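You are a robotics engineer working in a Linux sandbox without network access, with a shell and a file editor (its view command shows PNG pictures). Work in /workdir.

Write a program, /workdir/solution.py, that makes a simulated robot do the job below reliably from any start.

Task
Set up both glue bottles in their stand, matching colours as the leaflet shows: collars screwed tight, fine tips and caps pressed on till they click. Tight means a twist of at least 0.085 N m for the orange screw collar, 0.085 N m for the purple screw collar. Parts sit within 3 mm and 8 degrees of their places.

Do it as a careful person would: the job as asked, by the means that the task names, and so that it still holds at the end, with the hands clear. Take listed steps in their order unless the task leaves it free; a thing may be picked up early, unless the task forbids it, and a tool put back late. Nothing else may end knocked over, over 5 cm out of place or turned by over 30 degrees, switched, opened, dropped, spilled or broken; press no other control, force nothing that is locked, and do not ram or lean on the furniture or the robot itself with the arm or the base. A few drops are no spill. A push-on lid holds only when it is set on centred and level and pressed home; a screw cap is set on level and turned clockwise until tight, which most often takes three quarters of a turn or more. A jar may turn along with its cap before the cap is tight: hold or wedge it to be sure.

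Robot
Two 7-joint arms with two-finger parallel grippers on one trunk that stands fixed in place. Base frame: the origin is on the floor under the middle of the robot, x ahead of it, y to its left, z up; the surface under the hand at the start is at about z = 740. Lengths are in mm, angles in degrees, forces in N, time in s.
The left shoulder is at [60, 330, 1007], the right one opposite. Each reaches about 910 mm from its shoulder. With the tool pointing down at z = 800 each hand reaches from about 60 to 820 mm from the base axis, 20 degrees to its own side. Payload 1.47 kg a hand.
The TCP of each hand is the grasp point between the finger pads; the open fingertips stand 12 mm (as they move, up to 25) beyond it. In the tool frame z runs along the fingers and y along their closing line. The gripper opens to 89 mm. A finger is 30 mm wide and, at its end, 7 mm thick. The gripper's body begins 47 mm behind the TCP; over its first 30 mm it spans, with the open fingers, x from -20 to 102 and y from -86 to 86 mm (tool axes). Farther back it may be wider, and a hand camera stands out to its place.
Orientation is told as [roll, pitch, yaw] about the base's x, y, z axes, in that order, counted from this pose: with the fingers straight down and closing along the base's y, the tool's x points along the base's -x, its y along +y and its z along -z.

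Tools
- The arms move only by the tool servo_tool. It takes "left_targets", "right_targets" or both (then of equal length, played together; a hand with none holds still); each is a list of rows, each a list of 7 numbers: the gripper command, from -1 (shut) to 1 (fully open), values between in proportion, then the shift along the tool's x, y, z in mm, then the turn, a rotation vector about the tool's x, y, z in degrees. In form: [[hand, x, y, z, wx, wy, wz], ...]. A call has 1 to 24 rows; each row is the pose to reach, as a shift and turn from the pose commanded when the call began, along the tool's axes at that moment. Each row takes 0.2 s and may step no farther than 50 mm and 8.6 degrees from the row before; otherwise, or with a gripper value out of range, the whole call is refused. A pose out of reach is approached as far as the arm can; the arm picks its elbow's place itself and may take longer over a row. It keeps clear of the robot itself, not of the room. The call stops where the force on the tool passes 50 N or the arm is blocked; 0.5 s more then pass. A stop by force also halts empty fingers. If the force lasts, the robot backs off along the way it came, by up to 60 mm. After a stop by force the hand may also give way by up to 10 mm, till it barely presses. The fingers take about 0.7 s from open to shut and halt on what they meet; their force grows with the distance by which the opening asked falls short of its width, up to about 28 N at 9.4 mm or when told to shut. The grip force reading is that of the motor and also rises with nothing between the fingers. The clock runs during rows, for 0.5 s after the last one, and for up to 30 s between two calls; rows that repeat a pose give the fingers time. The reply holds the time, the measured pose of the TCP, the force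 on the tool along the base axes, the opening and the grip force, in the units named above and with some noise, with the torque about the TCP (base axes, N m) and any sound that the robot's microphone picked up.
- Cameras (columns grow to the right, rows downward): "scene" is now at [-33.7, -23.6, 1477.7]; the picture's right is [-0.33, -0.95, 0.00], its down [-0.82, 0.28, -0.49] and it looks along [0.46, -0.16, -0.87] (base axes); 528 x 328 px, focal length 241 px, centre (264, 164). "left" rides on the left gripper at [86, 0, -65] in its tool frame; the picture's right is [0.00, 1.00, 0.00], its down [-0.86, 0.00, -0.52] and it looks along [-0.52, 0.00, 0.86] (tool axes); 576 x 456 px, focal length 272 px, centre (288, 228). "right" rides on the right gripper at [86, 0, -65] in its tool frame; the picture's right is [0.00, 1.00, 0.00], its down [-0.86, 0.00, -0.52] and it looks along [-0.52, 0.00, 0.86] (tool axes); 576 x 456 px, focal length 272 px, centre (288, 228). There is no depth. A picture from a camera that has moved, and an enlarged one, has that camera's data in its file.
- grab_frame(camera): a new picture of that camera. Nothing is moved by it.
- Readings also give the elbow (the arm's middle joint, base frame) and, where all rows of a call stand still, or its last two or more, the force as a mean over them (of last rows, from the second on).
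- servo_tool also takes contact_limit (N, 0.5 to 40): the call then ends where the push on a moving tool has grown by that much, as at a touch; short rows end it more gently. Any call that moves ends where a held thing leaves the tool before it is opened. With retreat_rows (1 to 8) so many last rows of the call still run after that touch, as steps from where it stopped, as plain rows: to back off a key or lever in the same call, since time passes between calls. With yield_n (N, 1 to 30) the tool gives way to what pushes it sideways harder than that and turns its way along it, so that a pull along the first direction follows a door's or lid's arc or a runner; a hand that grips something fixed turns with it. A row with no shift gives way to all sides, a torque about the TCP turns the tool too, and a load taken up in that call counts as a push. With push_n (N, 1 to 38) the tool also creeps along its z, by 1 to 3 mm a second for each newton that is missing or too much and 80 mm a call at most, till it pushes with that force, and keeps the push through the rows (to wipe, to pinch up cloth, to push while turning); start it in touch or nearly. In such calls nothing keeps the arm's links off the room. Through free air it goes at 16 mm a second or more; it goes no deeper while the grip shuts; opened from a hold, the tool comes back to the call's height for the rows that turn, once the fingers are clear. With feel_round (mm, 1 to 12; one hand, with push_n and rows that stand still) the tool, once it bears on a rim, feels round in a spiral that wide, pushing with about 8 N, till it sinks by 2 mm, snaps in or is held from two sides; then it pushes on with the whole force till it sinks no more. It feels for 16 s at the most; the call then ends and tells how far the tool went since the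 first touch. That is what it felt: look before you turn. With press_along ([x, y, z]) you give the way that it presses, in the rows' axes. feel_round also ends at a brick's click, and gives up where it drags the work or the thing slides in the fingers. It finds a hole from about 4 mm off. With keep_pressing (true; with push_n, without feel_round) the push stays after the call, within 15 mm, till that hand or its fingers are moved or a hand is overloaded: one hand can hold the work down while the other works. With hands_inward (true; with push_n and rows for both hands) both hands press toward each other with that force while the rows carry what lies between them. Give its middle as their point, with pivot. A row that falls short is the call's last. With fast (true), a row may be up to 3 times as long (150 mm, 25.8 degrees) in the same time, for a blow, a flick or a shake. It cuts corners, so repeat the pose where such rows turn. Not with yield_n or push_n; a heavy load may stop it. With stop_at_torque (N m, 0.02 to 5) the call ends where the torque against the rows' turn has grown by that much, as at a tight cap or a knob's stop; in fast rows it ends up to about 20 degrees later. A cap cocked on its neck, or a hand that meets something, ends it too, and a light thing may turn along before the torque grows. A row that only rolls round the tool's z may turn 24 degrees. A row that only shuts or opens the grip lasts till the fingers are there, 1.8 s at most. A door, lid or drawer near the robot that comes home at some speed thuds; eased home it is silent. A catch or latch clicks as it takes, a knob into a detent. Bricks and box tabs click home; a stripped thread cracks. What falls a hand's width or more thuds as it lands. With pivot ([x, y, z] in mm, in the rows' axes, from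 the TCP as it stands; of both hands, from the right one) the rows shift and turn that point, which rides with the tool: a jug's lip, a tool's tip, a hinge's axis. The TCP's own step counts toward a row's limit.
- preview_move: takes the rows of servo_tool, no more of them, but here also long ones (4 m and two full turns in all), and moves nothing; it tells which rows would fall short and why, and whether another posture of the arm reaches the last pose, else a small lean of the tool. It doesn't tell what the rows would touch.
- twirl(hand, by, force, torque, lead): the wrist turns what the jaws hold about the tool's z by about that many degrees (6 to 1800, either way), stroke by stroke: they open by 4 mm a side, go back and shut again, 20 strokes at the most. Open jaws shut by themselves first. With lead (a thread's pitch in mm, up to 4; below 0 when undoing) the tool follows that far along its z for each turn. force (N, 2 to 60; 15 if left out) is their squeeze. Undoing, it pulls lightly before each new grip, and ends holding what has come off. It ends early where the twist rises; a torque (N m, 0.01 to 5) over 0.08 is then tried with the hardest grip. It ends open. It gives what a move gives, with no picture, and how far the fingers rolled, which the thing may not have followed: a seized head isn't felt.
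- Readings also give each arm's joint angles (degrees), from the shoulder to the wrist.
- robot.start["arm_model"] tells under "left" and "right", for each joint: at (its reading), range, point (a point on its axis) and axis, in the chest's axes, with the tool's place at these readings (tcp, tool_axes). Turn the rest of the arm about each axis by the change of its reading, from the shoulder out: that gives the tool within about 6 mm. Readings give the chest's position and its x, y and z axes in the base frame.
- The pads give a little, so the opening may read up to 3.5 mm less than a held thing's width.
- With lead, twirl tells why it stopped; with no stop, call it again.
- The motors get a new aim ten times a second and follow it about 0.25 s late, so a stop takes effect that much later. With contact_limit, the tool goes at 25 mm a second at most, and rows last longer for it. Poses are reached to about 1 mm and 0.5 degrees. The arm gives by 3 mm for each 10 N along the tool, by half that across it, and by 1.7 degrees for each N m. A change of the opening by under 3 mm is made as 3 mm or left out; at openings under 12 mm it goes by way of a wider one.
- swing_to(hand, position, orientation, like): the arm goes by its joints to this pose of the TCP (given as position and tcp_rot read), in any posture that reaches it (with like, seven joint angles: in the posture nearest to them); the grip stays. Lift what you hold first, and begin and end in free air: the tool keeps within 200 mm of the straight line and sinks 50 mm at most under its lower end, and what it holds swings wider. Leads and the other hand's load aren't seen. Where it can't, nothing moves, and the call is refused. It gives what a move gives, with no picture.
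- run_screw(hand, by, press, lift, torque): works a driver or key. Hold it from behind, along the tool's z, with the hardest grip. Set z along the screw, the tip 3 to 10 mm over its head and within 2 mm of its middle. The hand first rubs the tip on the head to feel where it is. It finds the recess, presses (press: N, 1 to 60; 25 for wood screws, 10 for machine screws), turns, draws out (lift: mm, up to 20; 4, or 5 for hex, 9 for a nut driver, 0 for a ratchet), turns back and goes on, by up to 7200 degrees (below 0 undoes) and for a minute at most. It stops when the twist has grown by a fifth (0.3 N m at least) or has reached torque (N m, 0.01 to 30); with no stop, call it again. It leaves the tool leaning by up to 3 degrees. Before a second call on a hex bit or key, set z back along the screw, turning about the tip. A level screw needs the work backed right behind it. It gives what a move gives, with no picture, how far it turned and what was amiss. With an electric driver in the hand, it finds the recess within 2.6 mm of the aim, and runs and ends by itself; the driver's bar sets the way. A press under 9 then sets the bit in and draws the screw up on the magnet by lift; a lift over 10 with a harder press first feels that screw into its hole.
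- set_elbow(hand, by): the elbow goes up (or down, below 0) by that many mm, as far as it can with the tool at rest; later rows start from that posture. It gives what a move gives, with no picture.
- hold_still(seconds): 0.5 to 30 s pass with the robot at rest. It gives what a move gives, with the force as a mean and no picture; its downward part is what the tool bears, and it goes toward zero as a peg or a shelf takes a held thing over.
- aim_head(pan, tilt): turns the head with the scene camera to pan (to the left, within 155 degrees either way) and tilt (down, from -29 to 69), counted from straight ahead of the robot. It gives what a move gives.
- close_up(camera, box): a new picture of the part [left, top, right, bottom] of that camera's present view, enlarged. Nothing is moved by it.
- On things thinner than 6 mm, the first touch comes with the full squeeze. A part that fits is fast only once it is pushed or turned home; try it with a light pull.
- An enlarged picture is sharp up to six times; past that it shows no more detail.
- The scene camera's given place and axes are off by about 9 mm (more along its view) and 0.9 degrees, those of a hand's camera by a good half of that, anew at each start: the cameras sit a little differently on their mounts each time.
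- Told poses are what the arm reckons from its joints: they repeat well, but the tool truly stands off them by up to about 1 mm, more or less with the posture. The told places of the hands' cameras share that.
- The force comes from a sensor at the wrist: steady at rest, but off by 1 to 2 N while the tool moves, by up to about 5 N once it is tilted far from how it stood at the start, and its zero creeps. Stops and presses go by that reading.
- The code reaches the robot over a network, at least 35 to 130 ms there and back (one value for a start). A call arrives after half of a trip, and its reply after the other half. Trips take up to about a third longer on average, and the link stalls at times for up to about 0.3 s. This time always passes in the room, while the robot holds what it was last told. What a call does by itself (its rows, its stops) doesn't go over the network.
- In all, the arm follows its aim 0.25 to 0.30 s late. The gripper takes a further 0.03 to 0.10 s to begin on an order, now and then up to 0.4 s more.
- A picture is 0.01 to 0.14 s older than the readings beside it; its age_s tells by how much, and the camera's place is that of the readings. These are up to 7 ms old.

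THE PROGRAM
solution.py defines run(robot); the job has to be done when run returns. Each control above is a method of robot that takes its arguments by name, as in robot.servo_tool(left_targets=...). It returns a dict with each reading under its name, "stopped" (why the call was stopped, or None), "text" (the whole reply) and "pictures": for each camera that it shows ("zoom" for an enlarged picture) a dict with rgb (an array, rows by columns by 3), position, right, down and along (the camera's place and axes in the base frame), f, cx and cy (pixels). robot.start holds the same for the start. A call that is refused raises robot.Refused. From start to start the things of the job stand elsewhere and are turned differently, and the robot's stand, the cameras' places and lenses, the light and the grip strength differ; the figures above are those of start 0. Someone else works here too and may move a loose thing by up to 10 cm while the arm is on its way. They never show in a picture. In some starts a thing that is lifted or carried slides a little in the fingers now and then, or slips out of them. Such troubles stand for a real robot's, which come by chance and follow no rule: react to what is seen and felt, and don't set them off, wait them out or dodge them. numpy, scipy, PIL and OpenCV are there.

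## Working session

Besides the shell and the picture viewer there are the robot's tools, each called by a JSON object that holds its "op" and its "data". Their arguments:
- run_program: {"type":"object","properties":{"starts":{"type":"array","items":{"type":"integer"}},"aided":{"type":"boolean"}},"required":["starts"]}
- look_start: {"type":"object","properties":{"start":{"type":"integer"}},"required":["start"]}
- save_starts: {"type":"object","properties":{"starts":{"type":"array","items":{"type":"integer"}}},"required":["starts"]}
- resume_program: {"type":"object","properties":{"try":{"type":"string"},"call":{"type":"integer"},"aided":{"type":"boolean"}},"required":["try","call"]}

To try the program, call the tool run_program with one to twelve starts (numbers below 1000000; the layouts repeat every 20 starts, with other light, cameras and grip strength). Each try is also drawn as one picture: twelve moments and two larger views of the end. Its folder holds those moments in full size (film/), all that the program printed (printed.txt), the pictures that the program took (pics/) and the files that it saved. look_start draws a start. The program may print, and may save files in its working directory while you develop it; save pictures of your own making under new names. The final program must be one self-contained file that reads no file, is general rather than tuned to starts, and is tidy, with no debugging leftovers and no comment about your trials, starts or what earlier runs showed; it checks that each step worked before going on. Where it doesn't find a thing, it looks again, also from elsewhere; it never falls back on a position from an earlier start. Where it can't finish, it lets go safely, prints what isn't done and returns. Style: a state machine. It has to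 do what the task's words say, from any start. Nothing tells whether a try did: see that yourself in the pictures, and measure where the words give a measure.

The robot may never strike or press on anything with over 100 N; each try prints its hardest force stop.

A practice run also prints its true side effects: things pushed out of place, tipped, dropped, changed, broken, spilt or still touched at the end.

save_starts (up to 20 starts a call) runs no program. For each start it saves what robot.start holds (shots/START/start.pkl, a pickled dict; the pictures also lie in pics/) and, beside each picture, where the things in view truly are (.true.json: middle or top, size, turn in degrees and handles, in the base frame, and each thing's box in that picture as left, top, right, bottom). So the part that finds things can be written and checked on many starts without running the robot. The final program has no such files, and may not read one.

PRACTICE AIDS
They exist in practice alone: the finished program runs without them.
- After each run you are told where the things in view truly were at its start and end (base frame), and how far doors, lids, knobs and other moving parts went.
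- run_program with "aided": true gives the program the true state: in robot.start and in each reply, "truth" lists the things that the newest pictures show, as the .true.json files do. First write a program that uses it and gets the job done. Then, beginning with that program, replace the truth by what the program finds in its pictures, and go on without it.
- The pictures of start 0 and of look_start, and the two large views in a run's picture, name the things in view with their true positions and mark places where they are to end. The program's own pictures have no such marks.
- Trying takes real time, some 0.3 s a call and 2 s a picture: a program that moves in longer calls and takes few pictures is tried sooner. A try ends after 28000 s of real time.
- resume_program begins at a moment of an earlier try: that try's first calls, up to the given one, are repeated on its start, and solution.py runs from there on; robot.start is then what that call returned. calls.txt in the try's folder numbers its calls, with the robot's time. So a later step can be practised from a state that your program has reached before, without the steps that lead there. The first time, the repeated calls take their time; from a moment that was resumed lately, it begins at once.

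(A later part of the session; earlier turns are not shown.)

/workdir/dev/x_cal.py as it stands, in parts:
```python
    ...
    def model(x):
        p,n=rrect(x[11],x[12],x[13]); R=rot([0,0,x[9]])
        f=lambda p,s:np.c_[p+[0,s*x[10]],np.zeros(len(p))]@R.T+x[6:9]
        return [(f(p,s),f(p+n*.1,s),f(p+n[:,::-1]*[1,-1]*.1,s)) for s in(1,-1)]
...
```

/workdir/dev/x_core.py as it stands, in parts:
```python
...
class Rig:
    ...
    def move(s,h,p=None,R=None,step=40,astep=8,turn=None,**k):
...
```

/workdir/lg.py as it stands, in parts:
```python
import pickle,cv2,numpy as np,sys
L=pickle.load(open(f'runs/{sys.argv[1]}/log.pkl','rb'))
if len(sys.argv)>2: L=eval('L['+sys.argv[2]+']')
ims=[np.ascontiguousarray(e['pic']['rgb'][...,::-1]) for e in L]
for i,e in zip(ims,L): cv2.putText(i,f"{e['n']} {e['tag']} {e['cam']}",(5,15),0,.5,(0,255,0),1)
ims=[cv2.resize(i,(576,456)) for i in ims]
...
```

View /workdir/v/a.png

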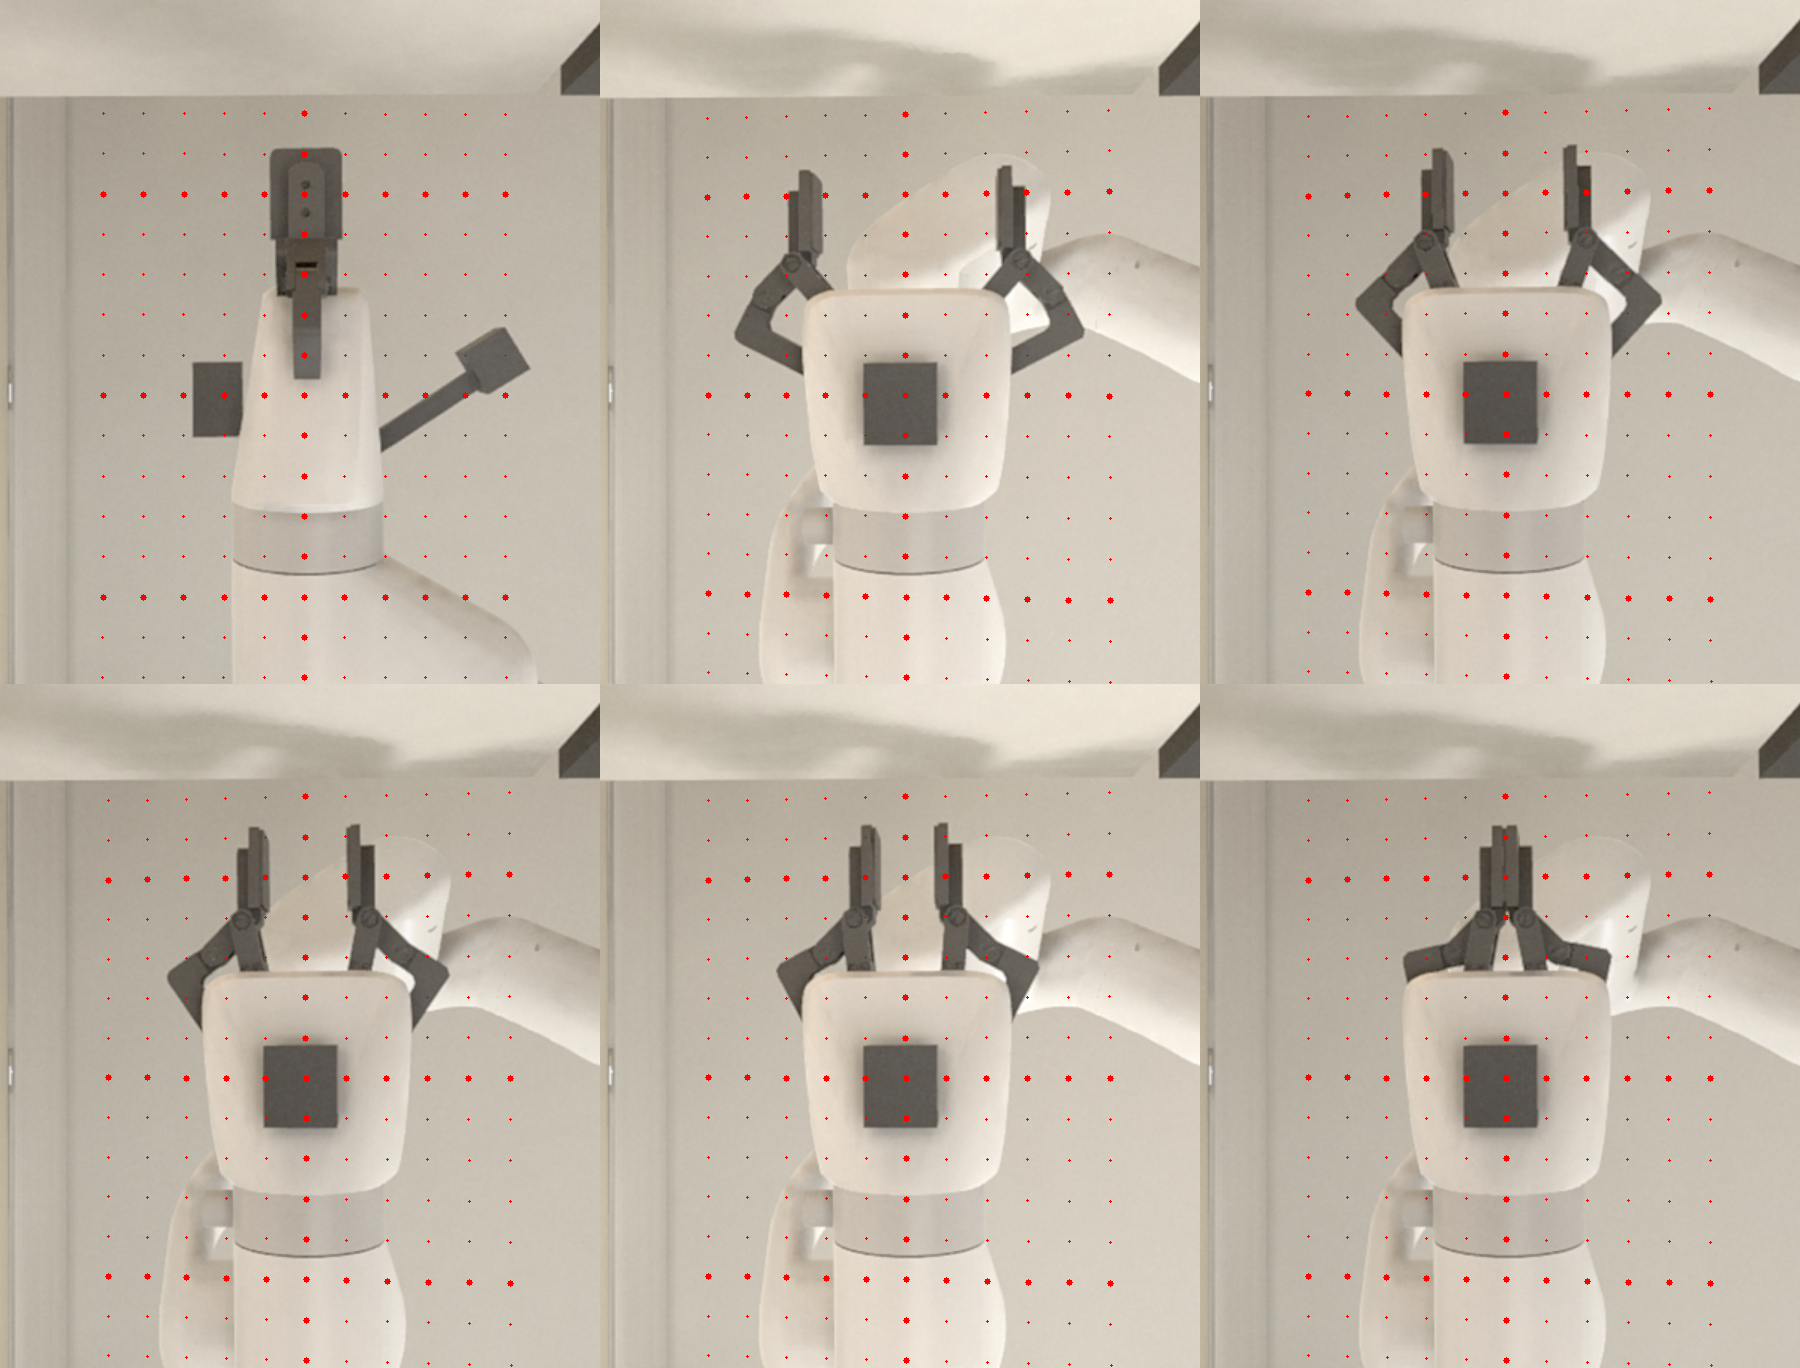

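```bash
mkdir -p /workdir/src && cd /workdir && cat > src/a_base.py <<'EOF'
"""Set up two glue bottles: stand them in their sockets, screw the collars tight, press tips and caps on.

Lengths are in mm, angles in degrees, forces in N and torques in N m.  A part's frame has its origin in
the middle of its mouth (a bottle's: of its base) and its z along its axis, upward once it is fitted.
"""
import itertools
from dataclasses import dataclass, field
from functools import cached_property, lru_cache

import cv2
import numpy as np
from scipy.optimize import least_squares
from scipy.spatial.transform import Rotation

UP = np.array([0.0, 0.0, 1.0])
COLOURS = ("orange", "purple")
KINDS = ("bottle", "collar", "tip", "cap")


class Trouble(Exception):
    """A step did not work; the state machine recovers and tries it again."""


# ---------------------------------------------------------------------------------------------- geometry

def turn(*vector):
    """The rotation matrix of a rotation vector."""
    return cv2.Rodrigues(np.radians(np.array(vector, float)))[0]


def turn_of(matrix):
    """The rotation vector of a rotation matrix."""
    return Rotation.from_matrix(matrix).as_rotvec(degrees=True)


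def unit(vector):
    vector = np.asarray(vector, float)
    return vector / np.maximum(np.linalg.norm(vector, axis=-1, keepdims=True), 1e-9)


def wrap(angle, period=360.0):
    return (angle + period / 2) % period - period / 2


def heading(vector):
    return np.degrees(np.arctan2(vector[1], vector[0]))


def level(angle):
    """The level unit vector with this heading."""
    return np.array([np.cos(np.radians(angle)), np.sin(np.radians(angle)), 0.0])


def angle_between(a, b):
    return np.degrees(np.arccos(np.clip(unit(a) @ unit(b), -1, 1)))


def axes(z, y):
    """A rotation matrix with this z axis and its y axis as near to y as can be."""
    z = unit(z)
    x = unit(np.cross(y, z))
    return np.column_stack([x, np.cross(z, x), z])


def tool_down(camera_heading, lean=0.0):
    """Fingers down, the camera toward this heading; a lean above 0 swings the fingers away from that side."""
    return axes(-UP, level(camera_heading - 90)) @ turn(0, -lean, 0)


@dataclass(frozen=True)
class Pose:
    p: np.ndarray
    R: np.ndarray

    def __call__(self, points):
        return np.asarray(points, float) @ self.R.T + self.p

    def __matmul__(self, other):
        return Pose(self(other.p), self.R @ other.R)

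    @property
    def inverse(self):
        return Pose(-self.R.T @ self.p, self.R.T)

    @property
    def axis(self):
        return self.R[:, 2]

    @property
    def tilt(self):
        return angle_between(self.axis, UP)

    def moved(self, shift):
        return Pose(self.p + shift, self.R)

    def advanced(self, distance):
        return self.moved(distance * self.axis)

    def turned(self, vector, about):
        rotation = turn(*vector)
        return Pose(about + rotation @ (self.p - about), rotation @ self.R)


class Boxes:
    """Boxes along the axes of one frame, each given as its lowest and its highest corner."""

    def __init__(self, corners):
        self.low, self.high = np.sort(np.array(corners, float), axis=1).transpose(1, 0, 2)

    def distance(self, points):
        points = points[:, None]
        outside = np.maximum(np.maximum(self.low - points, points - self.high), 0)
        return np.linalg.norm(outside, axis=2).min(axis=1)

    def cut(self, eye, points):
        """Which of the lines from the eye to these points pass through a box."""
        way = (points - eye)[:, None]
        way = np.where(abs(way) < 1e-9, 1e-9, way)
        a, b = (self.low - eye) / way, (self.high - eye) / way
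        enter, leave = np.minimum(a, b).max(axis=2), np.maximum(a, b).min(axis=2)
        return ((enter < leave) & (enter < 1) & (leave > 0)).any(axis=1)

    @cached_property
    def points(self):
        shares = np.array(list(itertools.product((0, 0.25, 0.5, 0.75, 1), (0, 0.5, 1), (0, 0.5, 1))))
        return (self.low[:, None] + shares * (self.high - self.low)[:, None]).reshape(-1, 3)


# ------------------------------------------------------------------------------------------ the grippers

TOOL_ZERO = np.diag([-1.0, 1.0, -1.0])
CAMERA = Pose(np.array([86.3, 0.0, -65.2]), axes([-0.5173, 0, 0.8558], [-0.8558, 0, -0.5173]))
CAMERA_DIP = 58.85
FULL_OPENING = 89.0
FINGER_HALF_WIDTH = 15.5
PAD_SETBACK = 1.5


def finger_reach(gap):
    """How far the fingertips stand beyond the TCP."""
    return float(np.interp(gap, [25, 40, 60, 89], [25, 24, 21, 12]))


@lru_cache(None)
def gripper_boxes(gap, fingers_only=False):
    inner, end, wide = gap / 2, finger_reach(gap), FINGER_HALF_WIDTH
    links = np.interp(gap, [0, 28, 56, 89], [52, 65, 77, 87])
    finger = [((-wide, inner, end - 47), (wide, inner + 7, end)),
              ((-10, inner + 7, end - 47), (10, inner + 14, end - 10))]
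    body = [((-22, -52, -80), (22, 52, -47)), ((-56, -52, -190), (40, 52, -80))]
    if not fingers_only:
        finger += [((-14, inner, -80), (14, (inner + 14 + links) / 2, end - 42)),
                   ((-9, inner, -90), (9, links, end - 56))]
        body += [((40, -20, -125), (113, 20, -60)), ((-45, -45, -330), (45, 45, -190))]
    return Boxes(finger + [np.multiply(box, (1, -1, 1)) for box in finger] + body)


class Arm:
    """The joints of one arm; it is always asked for the posture with the elbow straight up."""

    def __init__(self, model, chest):
        self.home = np.array(model["at"], float)
        self.limits = np.array(model["range"], float)
        self.points = chest(model["point"])
        self.axes = unit(np.array(model["axis"]) @ chest.R.T)
        self.tool = chest @ Pose(np.array(model["tcp"], float), np.array(model["tool_axes"], float).T)

    def forward(self, joints):
        """The tool's pose, and where each joint's axis lies."""
        p, R, points, directions = np.zeros(3), np.eye(3), [], []
        for point, axis, change in zip(self.points, self.axes, joints - self.home):
            points.append(p + R @ point)
            directions.append(R @ axis)
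            R = R @ turn(*axis * change)
            p = points[-1] - R @ point
        return Pose(p, R) @ self.tool, np.array(points), np.array(directions)

    def stretch(self, point):
        return float(np.linalg.norm((point - self.points[0])[:2]))

    def solve(self, goal, margin=8.0):
        """Joint angles that reach the pose this far inside their limits, or None."""
        free = [0, 1, 3, 4, 5, 6]
        joints = np.array([heading(goal.p - self.points[0]) * np.sign(self.axes[0, 2]), 0, 0, 115, 0, 65, 0.0])
        pose, _, directions = self.forward(joints)
        joints[6] = wrap(heading(goal.R[:, 1]) - heading(pose.R[:, 1])) * np.sign(directions[6, 2])
        for _ in range(40):
            pose, points, directions = self.forward(joints)
            error = np.r_[goal.p - pose.p, 200 * np.radians(turn_of(goal.R @ pose.R.T))]
            if np.linalg.norm(error) < 0.3:
                joints = wrap(joints)
                inside = (joints > self.limits[:, 0] + margin) & (joints < self.limits[:, 1] - margin)
                return joints if inside.all() and joints[3] > 28 and joints[5] > 10 else None
            jacobian = np.c_[np.cross(directions, pose.p - points), 200 * directions].T[:, free]
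            step = np.degrees(np.linalg.solve(jacobian.T @ jacobian + 25 * np.eye(6), jacobian.T @ error))
            joints[free] += step * min(1, 20 / abs(step).max())
        return None


class Link:
    """Calls to the robot, and its latest readings."""

    def __init__(self, robot):
        self.robot = robot
        self.readings = dict(robot.start)

    def __call__(self, control, **arguments):
        try:
            reply = getattr(self.robot, control)(**arguments)
        except self.robot.Refused as refusal:
            raise Trouble(f"{control} was refused: {refusal}") from refusal
        self.readings.update(reply)
        return reply


class Hand:
    """One arm with its gripper and camera.  Poses are in the frame that both hands share."""

    def __init__(self, link, name):
        start = link.readings
        chest = Pose(np.array(start["chest position"], float), np.array(start["chest axes"], float).T)
        self.link, self.name, self.side = link, name, 1 if name == "left" else -1
        self.arm = Arm(start["arm_model"][name], chest)
        self.mount = CAMERA
        self.offset = np.zeros(3)
        self.opening = self.gap
        self.other = None
        self.load = None
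        self.hold = None

    def reading(self, name):
        return np.array(self.link.readings[f"{self.name}_{name}"], float)

    @property
    def pose(self):
        rotation = Rotation.from_euler("xyz", self.reading("tcp_rot"), degrees=True).as_matrix()
        return Pose(self.reading("position") - self.offset, rotation @ TOOL_ZERO)

    @property
    def gap(self):
        return float(self.reading("finger_gap"))

    @property
    def joints(self):
        return self.reading("joint angles")

    def servo(self, rows, **options):
        """Run rows of shift and turn along the tool's axes."""
        command = float(np.clip(2 * self.opening / FULL_OPENING - 1, -1, 1))
        targets = [[command, *map(float, row)] for row in rows]
        return self.link("servo_tool", **{f"{self.name}_targets": targets}, **options)

    def grip(self, opening):
        self.opening = opening
        return self.servo([np.zeros(6)])

    def step_to(self, goal):
        """The row that leads from the present pose to the goal."""
        relative = self.pose.inverse @ goal
        return np.r_[relative.p, turn_of(relative.R)]

    def line(self, goal, pace=35.0, **options):
        """Go straight to the goal by at most pace a row; tells whether something stopped the move."""
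        while True:
            way = self.step_to(goal)
            count = int(max(np.ceil(np.linalg.norm(way[:3]) / pace), np.ceil(np.linalg.norm(way[3:]) / 8), 1))
            reply = self.servo([way * (i + 1) / count for i in range(min(count, 24))], **options)
            if reply["stopped"] or count <= 24:
                return bool(reply["stopped"])
            if np.linalg.norm(self.step_to(goal)) > 0.95 * np.linalg.norm(way):
                raise Trouble(f"the {self.name} arm does not get on")

    def settle(self, goal, within=0.4):
        """Land exactly on the goal: a small hop gets the joints over their friction."""
        for _ in range(4):
            way = self.step_to(goal)
            if np.linalg.norm(way[:2]) < within and abs(way[2]) < 2 * within and np.linalg.norm(way[3:]) < 0.8:
                break
            self.servo([way - [0, 0, 3, 0, 0, 0], way])

    def swing(self, goal, joints):
        orientation = Rotation.from_matrix(goal.R @ TOOL_ZERO).as_euler("xyz", degrees=True)
        return self.link("swing_to", hand=self.name, position=(goal.p + self.offset).tolist(),
                         orientation=orientation.tolist(), like=joints.tolist())
EOF
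python - <<'EOF'
import sys,pickle,time; sys.path.insert(0,'/workdir/src')
from a_base import *
np.set_printoptions(precision=1,suppress=True,linewidth=200)
class Rb: start=pickle.load(open('/workdir/shots/3/start.pkl','rb'))
print(Rb.start['text'][:600])
L=Link(Rb); H={n:Hand(L,n) for n in('left','right')}
print(CAMERA.R, tool_down(180), tool_down(90,45))
for n,h in H.items():
    print(n,h.arm.forward(h.joints)[0],h.pose)
    t=time.time()
    for p,R in [((430,-30,850),tool_down(90)),((430,-30,850),tool_down(0)),((300,0,880),tool_down(90*h.side,45)),((450,0,880),tool_down(90*h.side,45)),((580,-h.side*110,850),tool_down(0)),((530,-h.side*170,850),tool_down(0)),((213,149*h.side,766),tool_down(0)),((674,0,766),tool_down(180)),((430-55,h.side*(110+55),905),tool_down(135*h.side,45)),((430-55,h.side*(-30+55),905),tool_down(135*h.side,45)),((400,200*h.side,1050),tool_down(0,-40)),((400,200*h.side,1050),tool_down(0,-70))]:
        print(p,h.arm.solve(Pose(np.array(p,float),R)))
    print(time.time()-t)
EOF
```

```text
time: 0.0
left_position: [454.4, 227.2, 1028.8]
left_tcp_rot: [0.0, 0.0, 0.0]
left_ft_force: [0.0, 0.0, 0.0]
left_torque: [0.0, 0.0, 0.0]
left_finger_gap: 88.8
left_gripper_force: 0.1
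left_joint angles: [74.0, -23.4, -50.5, 120.4, -18.4, 75.6, -149.4]
left_elbow: [75.0, 422.9, 1289.0]
right_position: [425.7, -182.1, 1054.4]
right_tcp_rot: [0.0, -0.1, 0.0]
right_ft_force: [0.0, 0.0, 0.0]
right_torque: [0.0, 0.0, 0.0]
right_finger_gap: 88.8
right_gripper_force: 0.1
right_joint angles: [83.0, -28.0, -48.8, 118.7, -21.0, 81.2, -138.9]
right_elbow: [86.0, -441.0, 1282.1]
chest position: [-0.1, 0.2,
[[ 0.  -0.9 -0.5]
 [ 1.   0.   0. ]
 [ 0.  -0.5  0.9]] [[-1.  0.  0.]
 [ 0.  1.  0.]
 [ 0.  0. -1.]] [[ 0.   1.   0. ]
 [ 0.7  0.  -0.7]
 [-0.7  0.  -0.7]]
left Pose(p=array([ 454.6,  227.5, 1029.3]), R=array([[-1., -0.,  0.],
       [-0.,  1., -0.],
       [-0., -0., -1.]])) Pose(p=array([ 454.4,  227.2, 1028.8]), R=array([[-1.,  0.,  0.],
       [ 0.,  1.,  0.],
       [ 0.,  0., -1.]]))
(430, -30, 850) [ 44.2  17.    0.  115.6  -0.   47.4 134.2]
(430, -30, 850) [ 44.2  17.    0.  115.6  -0.   47.4  44.2]
(300, 0, 880) [ 46.3 -13.9   0.  156.   86.4  29.3  60.1]
(450, 0, 880) [ 29.3   7.4   0.  132.1  72.4  40.3  61.1]
(580, -110, 850) [40.3 50.2  0.  61.9 -0.  67.9 40.2]
(530, -170, 850) [46.8 51.9  0.  59.  -0.  69.1 46.8]
(213, 149, 766) None
(674, 0, 766) [  28.3   61.1    0.    56.5   -0.    62.4 -151.7]
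(375, 165, 905) None
(375, 25, 905) None
(400, 200, 1050) [ 28.4 -49.8   0.  157.7 -28.8  39.3  45.5]
(400, 200, 1050) [ 26.2 -57.8   0.  170.4 -91.   24.4 100.6]
0.01793074607849121
right Pose(p=array([ 425.2, -181.9, 1054.3]), R=array([[-1., -0.,  0.],
       [-0.,  1., -0.],
       [-0., -0., -1.]])) Pose(p=array([ 425.7, -182.1, 1054.4]), R=array([[-1.,  0.,  0.],
       [ 0.,  1.,  0.],
       [-0.,  0., -1.]]))
(430, -30, 850) [ 39.   10.3   0.  125.   -0.   44.7 -51. ]
(430, -30, 850) [ 39.   10.3   0.  125.   -0.   44.7  39. ]
(300, 0, 880) [ 46.3 -13.9   0.  156.   86.4  29.3  60.1]
(450, 0, 880) [ 29.3   7.4   0.  132.2  72.4  40.3  61. ]
(580, 110, 850) [40.2 50.1  0.  62.2 -0.  67.7 40.2]
(530, 170, 850) [46.7 51.7  0.  59.3 -0.  69.  46.8]
(213, -149, 766) None
(674, 0, 766) [  28.2   60.9    0.    56.8   -0.    62.3 -151.8]
(375, -165, 905) None
(375, -25, 905) None
(400, -200, 1050) [ 28.3 -49.9   0.  157.7 -28.7  39.3  45.4]
(400, -200, 1050) [ 26.  -58.    0.  170.5 -90.9  24.3 100.4]
0.01637554168701172
```

```bash
cd /workdir && cat > dev/hook_common.py <<'EOF'

# ---- dev only
import pickle, time
np.set_printoptions(precision=2,suppress=True,linewidth=220)
EOF
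cat > dev/collect1.py <<'EOF'
def aim(point,az,el,dist):
    R=tool_down(az,CAMERA_DIP-el); cam=Pose(np.zeros(3),R)@CAMERA
    return Pose(np.asarray(point,float)-dist*cam.axis-cam.p,R)
def run(robot):
    L=Link(robot); H={n:Hand(L,n) for n in('left','right')}; log=[]; truth={}
    def shot(h,tag,P=None,rad=None):
        if P is None: r=L('grab_frame',camera=h.name); pic=r['pictures'][h.name]
        else:
            v=(h.pose@CAMERA).inverse(P); u=271.6*v[:2]/v[2]+[288,228]; q=max(271.6*rad/v[2],38)
            box=np.clip([u[0]-q*576/456,u[1]-q,u[0]+q*576/456,u[1]+q],0,[576,456,576,456])
            r=L('close_up',camera=h.name,box=[int(round(b)) for b in box]); pic=r['pictures']['zoom']
        for t in r['truth']: truth[t['name']]=t
        pic=dict(pic); pic['rgb']=cv2.imencode('.png',pic['rgb'])[1]
        log.append(dict(tag=tag,cam=h.name,pic=pic,readings={k:v for k,v in L.readings.items() if k.startswith(('left_','right_'))},truth=r['truth']))
    def go(h,goal):
        q=h.arm.solve(goal)
        if q is None: print('no ik',h.name,goal.p); return False
        try: h.swing(goal,q)
        except Trouble as e: print(e,h.name,h.pose.p,goal.p,h.joints,q); return False
        if abs(h.joints-q).max()>3: print('posture',h.joints,q)
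        return True
    park=lambda h:go(h,Pose(np.array([330,470.*h.side,1020]),tool_down(0)))
    try:
        for h in H.values(): h.grip(0)
        for h in sorted(H.values(),key=lambda h:-h.side*h.pose.p[1]): park(h)
        for h in H.values():
            for hd in (0,-90,90,180)[::1]:
                if go(h,Pose(np.array([440,200.*h.side,1050]),tool_down(hd*h.side))): shot(h,'survey')
            park(h)
        S=np.array(truth['glue bottle stand']['centre'])+[0,0,14.]
        for h in H.values():
            for az,el,d in [(0,65,230),(90,35,260),(90,85,230),(-90,55,200),(-170,50,230)]:
                if go(h,aim(S,az*h.side,el,d)): shot(h,'stand',S,75)
            for dy in(0,120):
                if go(h,Pose(np.array([S[0]-40,S[1]+dy*h.side,1000]),tool_down(0,-65))): shot(h,'leaflet')
            for n,t in list(truth.items()):
                c=np.array(t['centre'])
                if n.split()[0] in COLOURS and 'foam' not in n and (c[1]>0)==(h.side>0):
                    d=260 if 'bottle' in n else 230
                    for az in(20,110):
                        g=aim(c,az*h.side+(0 if 'bottle' not in n else 70*h.side),CAMERA_DIP,d)
                        if az==20: go(h,Pose(np.r_[g.p[:2],980],g.R))
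                        if go(h,g): shot(h,n,c,60 if 'bottle' in n else 36)
                    h.line(h.pose.moved(UP*(980-h.pose.p[2])))
            park(h)
    finally:
        pickle.dump(dict(log=log,truth=truth,start={k:v for k,v in robot.start.items() if k!='pictures'}),open('log.pkl','wb'))
EOF
cat src/a_base.py dev/hook_common.py dev/collect1.py > solution.py
```

```text
(no output)
```

{"op": "run_program", "data": {"starts": [4,5], "aided": true}}

```text
start 4: the program ran to its end; ended at 164 s after 98 calls; force stops 0; side effects: none; picture: runs/023_start4/film.png
truly, at the start (base frame, mm): orange label glue bottle middle [614.0, -222.0, 762.0], turned -102.0 degrees; purple label glue bottle middle [550.0, -65.0, 787.0], turned -126.0 degrees; orange screw collar middle [322.0, 6.0, 761.0], turned -142.0 degrees; orange fine tip middle [481.0, 245.0, 756.0], turned -61.0 degrees; orange tall cap middle [465.0, -143.0, 756.0], turned 20.0 degrees; purple screw collar middle [294.0, -52.0, 752.0], turned -41.0 degrees; purple fine tip middle [345.0, -225.0, 756.0], turned -5.0 degrees; purple tall cap middle [424.0, 153.0, 756.0], turned 33.0 degrees; glue bottle stand middle [480.0, -20.0, 763.0], turned -90.0 degrees; glue parts board middle [445.0, -20.0, 749.0], turned -90.0 degrees; glue bottle leaflet middle [754.0, -104.0, 873.0], turned -98.0 degrees
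truly, at the end (base frame, mm): orange label glue bottle middle [614.0, -222.0, 762.0], turned -102.0 degrees; purple label glue bottle middle [550.0, -65.0, 787.0], turned -126.0 degrees; orange screw collar middle [322.0, 6.0, 761.0], turned -142.0 degrees; orange fine tip middle [481.0, 245.0, 756.0], turned -61.0 degrees; orange tall cap middle [465.0, -143.0, 756.0], turned 20.0 degrees; purple screw collar middle [294.0, -52.0, 752.0], turned -41.0 degrees; purple fine tip middle [345.0, -225.0, 756.0], turned -5.0 degrees; purple tall cap middle [424.0, 153.0, 756.0], turned 33.0 degrees; foam sticker f middle [590.0, -523.0, 754.0], turned -90.0 degrees; red foam heart middle [587.0, -589.0, 754.0], turned -90.0 degrees; foam sticker o middle [590.0, -655.0, 754.0], turned -90.0 degrees; foam sticker p middle [668.0, -523.0, 754.0], turned -90.0 degrees; foam sticker c middle [668.0, -589.0, 754.0], turned -90.0 degrees
posture [ 28.6   2.4  -6.  129.4  33.4  43.2  88.9] [ 22.63   2.5    0.   129.17  32.79  43.6   89.47]
posture [  43.4    9.2    3.5  118.4  -10.6   48.  -116.4] [  46.84    9.23    0.    118.29  -10.01   48.02 -116.75]
posture [ 53.1  -5.9   5.4 136.  -88.2  50.1 122.2] [ 58.75  -5.67   0.   135.91 -88.62  50.8  122.65]
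posture [ 53.5  -8.1  -6.2 123.5  -0.9  64.6  67.9] [ 46.93  -8.23   0.   123.74  -0.    64.49  66.91]
posture [ 52.5  -2.2  -5.6 132.5  -0.3  49.7  67.3] [ 46.93  -2.21   0.   132.53  -0.    49.69  66.91]
posture [ 17.1  -2.7  -7.8 117.7  -0.3  65.1  29.5] [  9.32  -2.69   0.   117.81  -0.    64.89  29.3 ]
posture [ 16.7   3.6  -7.5 126.6   0.7  50.1  28.8] [  9.32   3.46   0.   126.76  -0.    49.78  29.3 ]
posture [ 14.7  -4.5  -7.2 136.   -0.6  48.5 118.2] [  7.58  -4.48   0.   135.93  -0.    48.55 117.56]
posture [ 26.   -8.2  -3.  123.7  -0.6  64.7  43.4] [ 22.82  -8.3    0.   123.81  -0.    64.49  42.8 ]
posture [ 24.2   0.1  -6.8 131.6  32.7  45.5  84.8] [ 17.47   0.16   0.   131.49  32.62  45.68  84.92]
posture [  35.8    4.3    7.8  124.6  -10.9   46.4 -119.5] [  43.41    4.16    0.    124.84   -9.88   46.09 -120.02]
no ik right [ 565.8  -222.    919.31]
posture [  25.6    9.8    5.8  108.9   -1.2   61.3 -148. ] [  30.93    9.69    0.    108.86    0.     61.44 -149.05]
posture [ 45.  -20.    3.1 151.7   1.2  48.2 157.2] [ 47.97 -20.     0.   151.62  -0.    48.37 157.99]

start 5: the program ran to its end; ended at 166 s after 98 calls; force stops 0; side effects: none; picture: runs/023_start5/film.png
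truly, at the start (base frame, mm): orange label glue bottle middle [674.0, 76.0, 752.0], turned 103.0 degrees; purple label glue bottle middle [664.0, 196.0, 752.0], turned 88.0 degrees; orange screw collar middle [369.0, 295.0, 761.0], turned 117.0 degrees; orange fine tip middle [548.0, 261.0, 756.0], turned -18.0 degrees; orange tall cap middle [402.0, -64.0, 756.0], turned -89.0 degrees; purple screw collar middle [393.0, 226.0, 761.0], turned -26.0 degrees; purple fine tip middle [499.0, 278.0, 756.0], turned -58.0 degrees; purple tall cap middle [345.0, 191.0, 747.0], turned 168.0 degrees; glue bottle stand middle [530.0, 130.0, 763.0], turned -90.0 degrees; glue parts board middle [495.0, 130.0, 749.0], turned -90.0 degrees; glue bottle leaflet middle [805.0, 210.0, 873.0], turned -86.0 degrees
truly, at the end (base frame, mm): orange label glue bottle middle [674.0, 76.0, 752.0], turned 103.0 degrees; purple label glue bottle middle [664.0, 196.0, 752.0], turned 88.0 degrees; orange screw collar middle [369.0, 295.0, 761.0], turned 117.0 degrees; orange tall cap middle [402.0, -64.0, 756.0], turned -89.0 degrees; purple screw collar middle [393.0, 226.0, 761.0], turned -26.0 degrees; purple tall cap middle [345.0, 191.0, 747.0], turned 168.0 degrees; foam sticker o middle [640.0, -505.0, 754.0], turned -90.0 degrees; red foam heart middle [637.0, -439.0, 754.0], turned -90.0 degrees; foam sticker f middle [640.0, -373.0, 754.0], turned -90.0 degrees
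posture [ 21.9 -15.1  -2.6 119.   -0.7  76.1 -70.4] [ 18.9  -15.16   0.   119.04  -0.    76.12 -71.08]
posture [  20.6   -0.3    7.9  130.6   -8.1   42.9 -135.9] [  28.52   -0.24    0.    130.62   -8.08   42.95 -135.91]
posture [  8.7   0.2  -3.8 114.6  -0.1  65.5  24.9] [  4.99  -0.09   0.   114.91   0.    65.18  24.96]
posture [  8.5   6.   -3.6 123.5   0.4  50.8  24.7] [  4.99   5.88   0.   123.79   0.    50.33  24.96]
posture [  8.8  -2.   -6.  133.2  -0.1  48.6 113.1] [  2.86  -1.76   0.   132.94   0.    48.82 112.83]
no ik right [530.   158.68 909.56]
posture [ 64.2  15.4  -4.1 110.7 -83.2  51.5 117.1] [ 60.63  15.38   0.   110.8  -84.3   52.55 117.6 ]
posture [ 58.7  -1.9  -7.5 131.8 -93.5  45.2 122.3] [ 51.01  -1.93   0.   131.89 -93.43  44.9  122.42]
```

```bash
cd /workdir; ls runs | tail -3; cat > lg2.py <<'EOF'
import pickle,cv2,numpy as np,sys
L=pickle.load(open(f'runs/{sys.argv[1]}/log.pkl','rb'))['log']
if len(sys.argv)>2: L=eval(sys.argv[2])
n=int(sys.argv[3]) if len(sys.argv)>3 else 4
ims=[np.ascontiguousarray(cv2.imdecode(e['pic']['rgb'],1)[...,::-1]) for e in L]
for i,e in zip(ims,L): cv2.putText(i,f"{e['tag']} {e['cam']}",(5,15),0,.5,(0,255,0),1)
ims=[cv2.resize(i,(576,456)) for i in ims]
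while len(ims)%n: ims.append(ims[0]*0)
im=np.vstack([np.hstack(ims[i:i+n]) for i in range(0,len(ims),n)])
s=min(1,2000/im.shape[1]); cv2.imwrite('v/a.png',cv2.resize(im,None,fx=s,fy=s,interpolation=cv2.INTER_AREA))
EOF
python lg2.py 023_start4 "[e for e in L if e['tag'] in('survey','leaflet')]"
```

```text
022_start0
023_start4
023_start5
```

View /workdir/v/a.png

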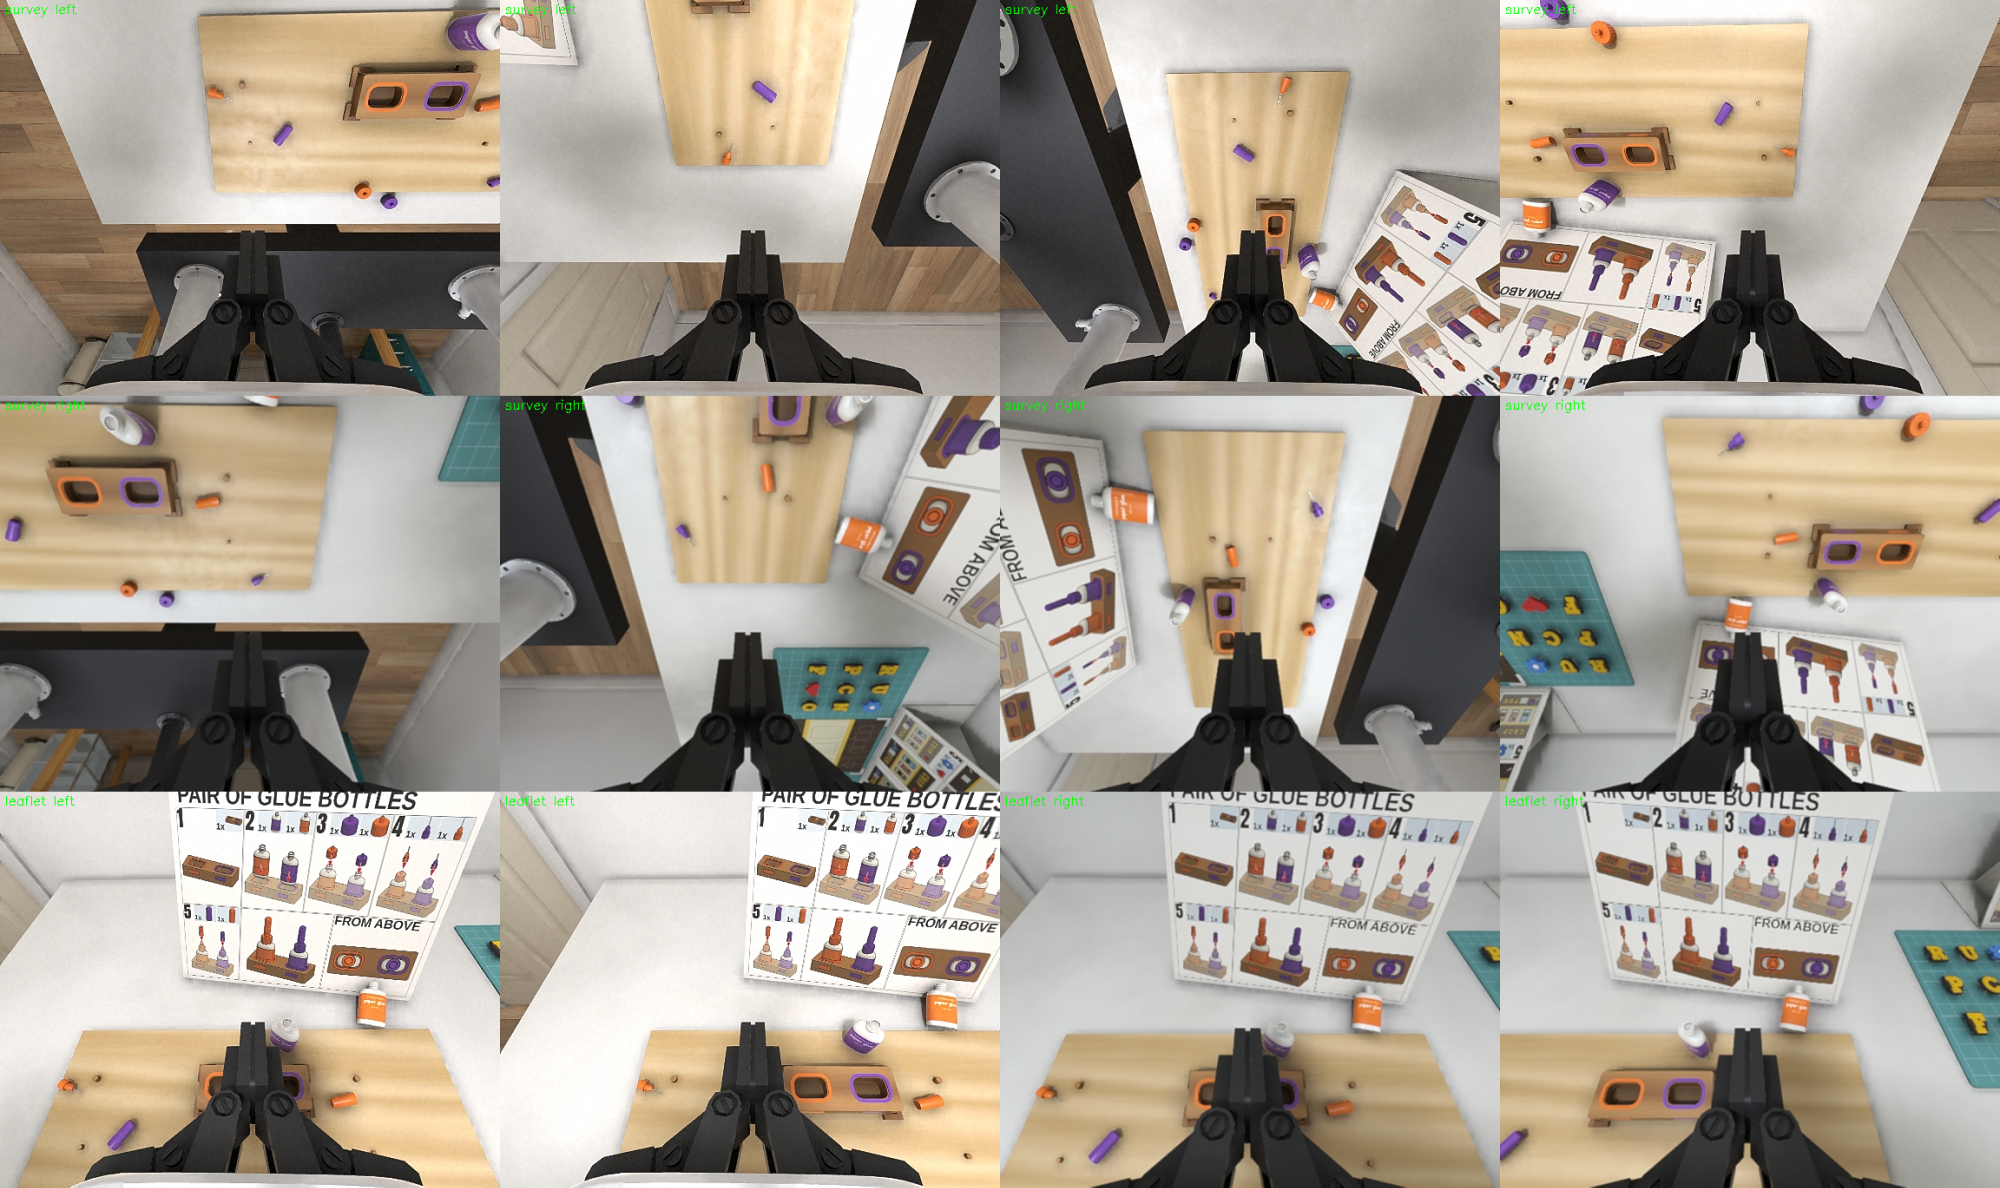

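```bash
cd /workdir && python lg2.py 023_start4 "[e for e in L if e['tag'] not in('survey','leaflet')]" 5
```

```text
(no output)
```

View /workdir/v/a.png

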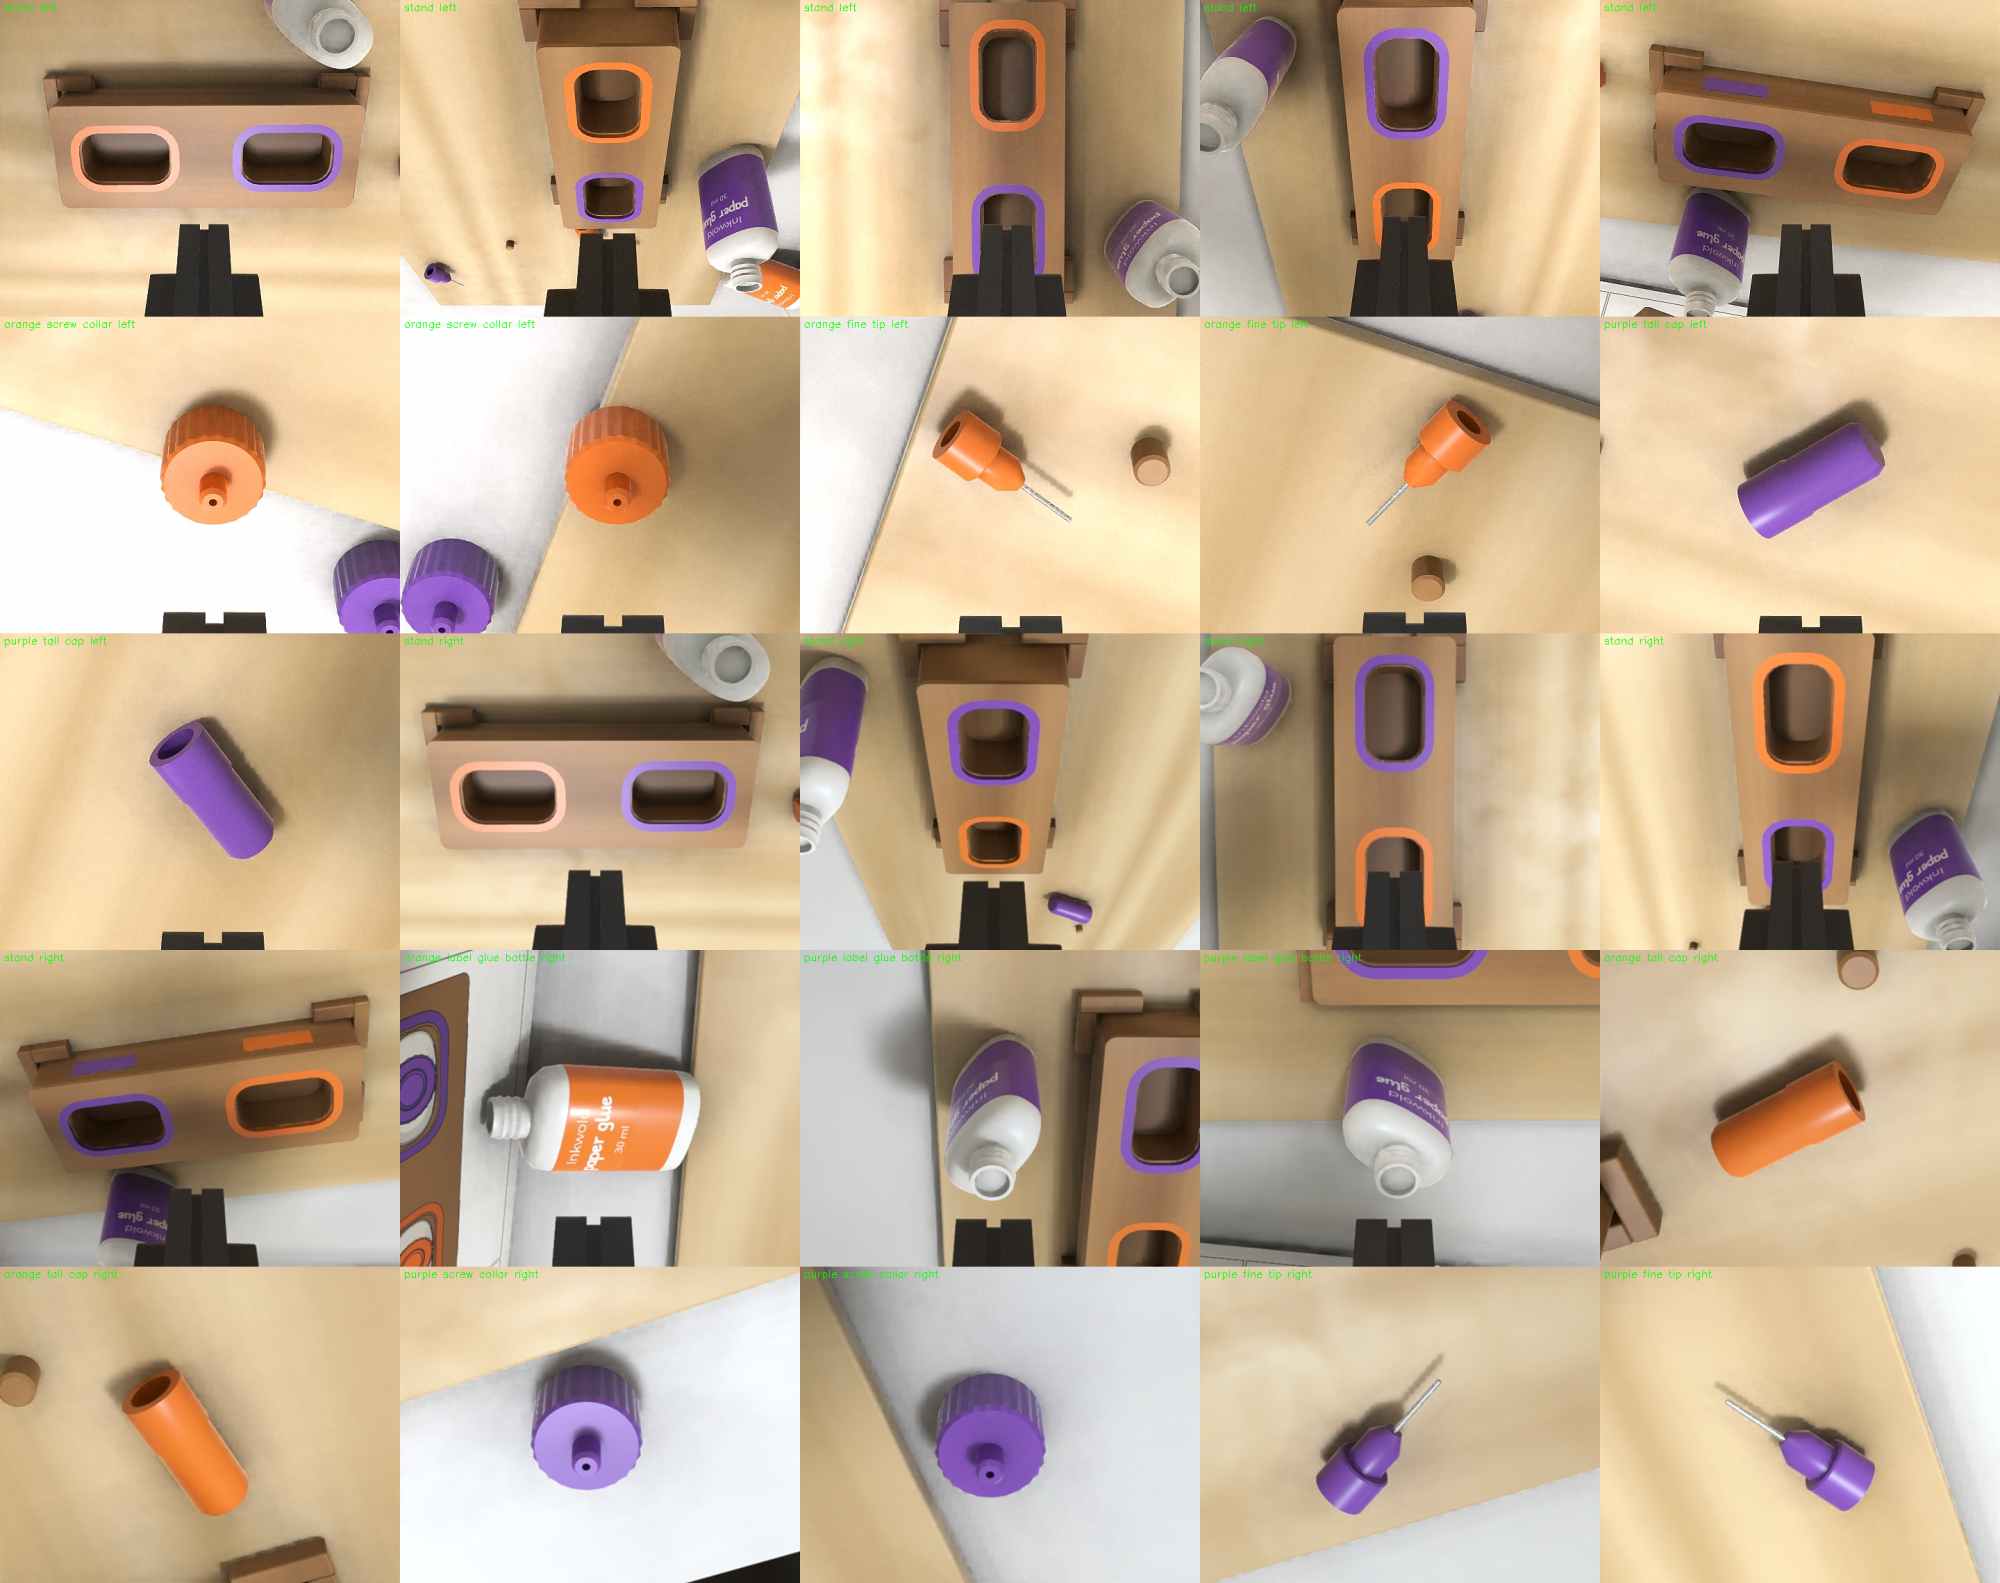

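```bash
cd /workdir && sed -i "/print('posture'/d" dev/collect1.py && cat src/a_base.py dev/hook_common.py dev/collect1.py > solution.py
```

```text
(no output)
```

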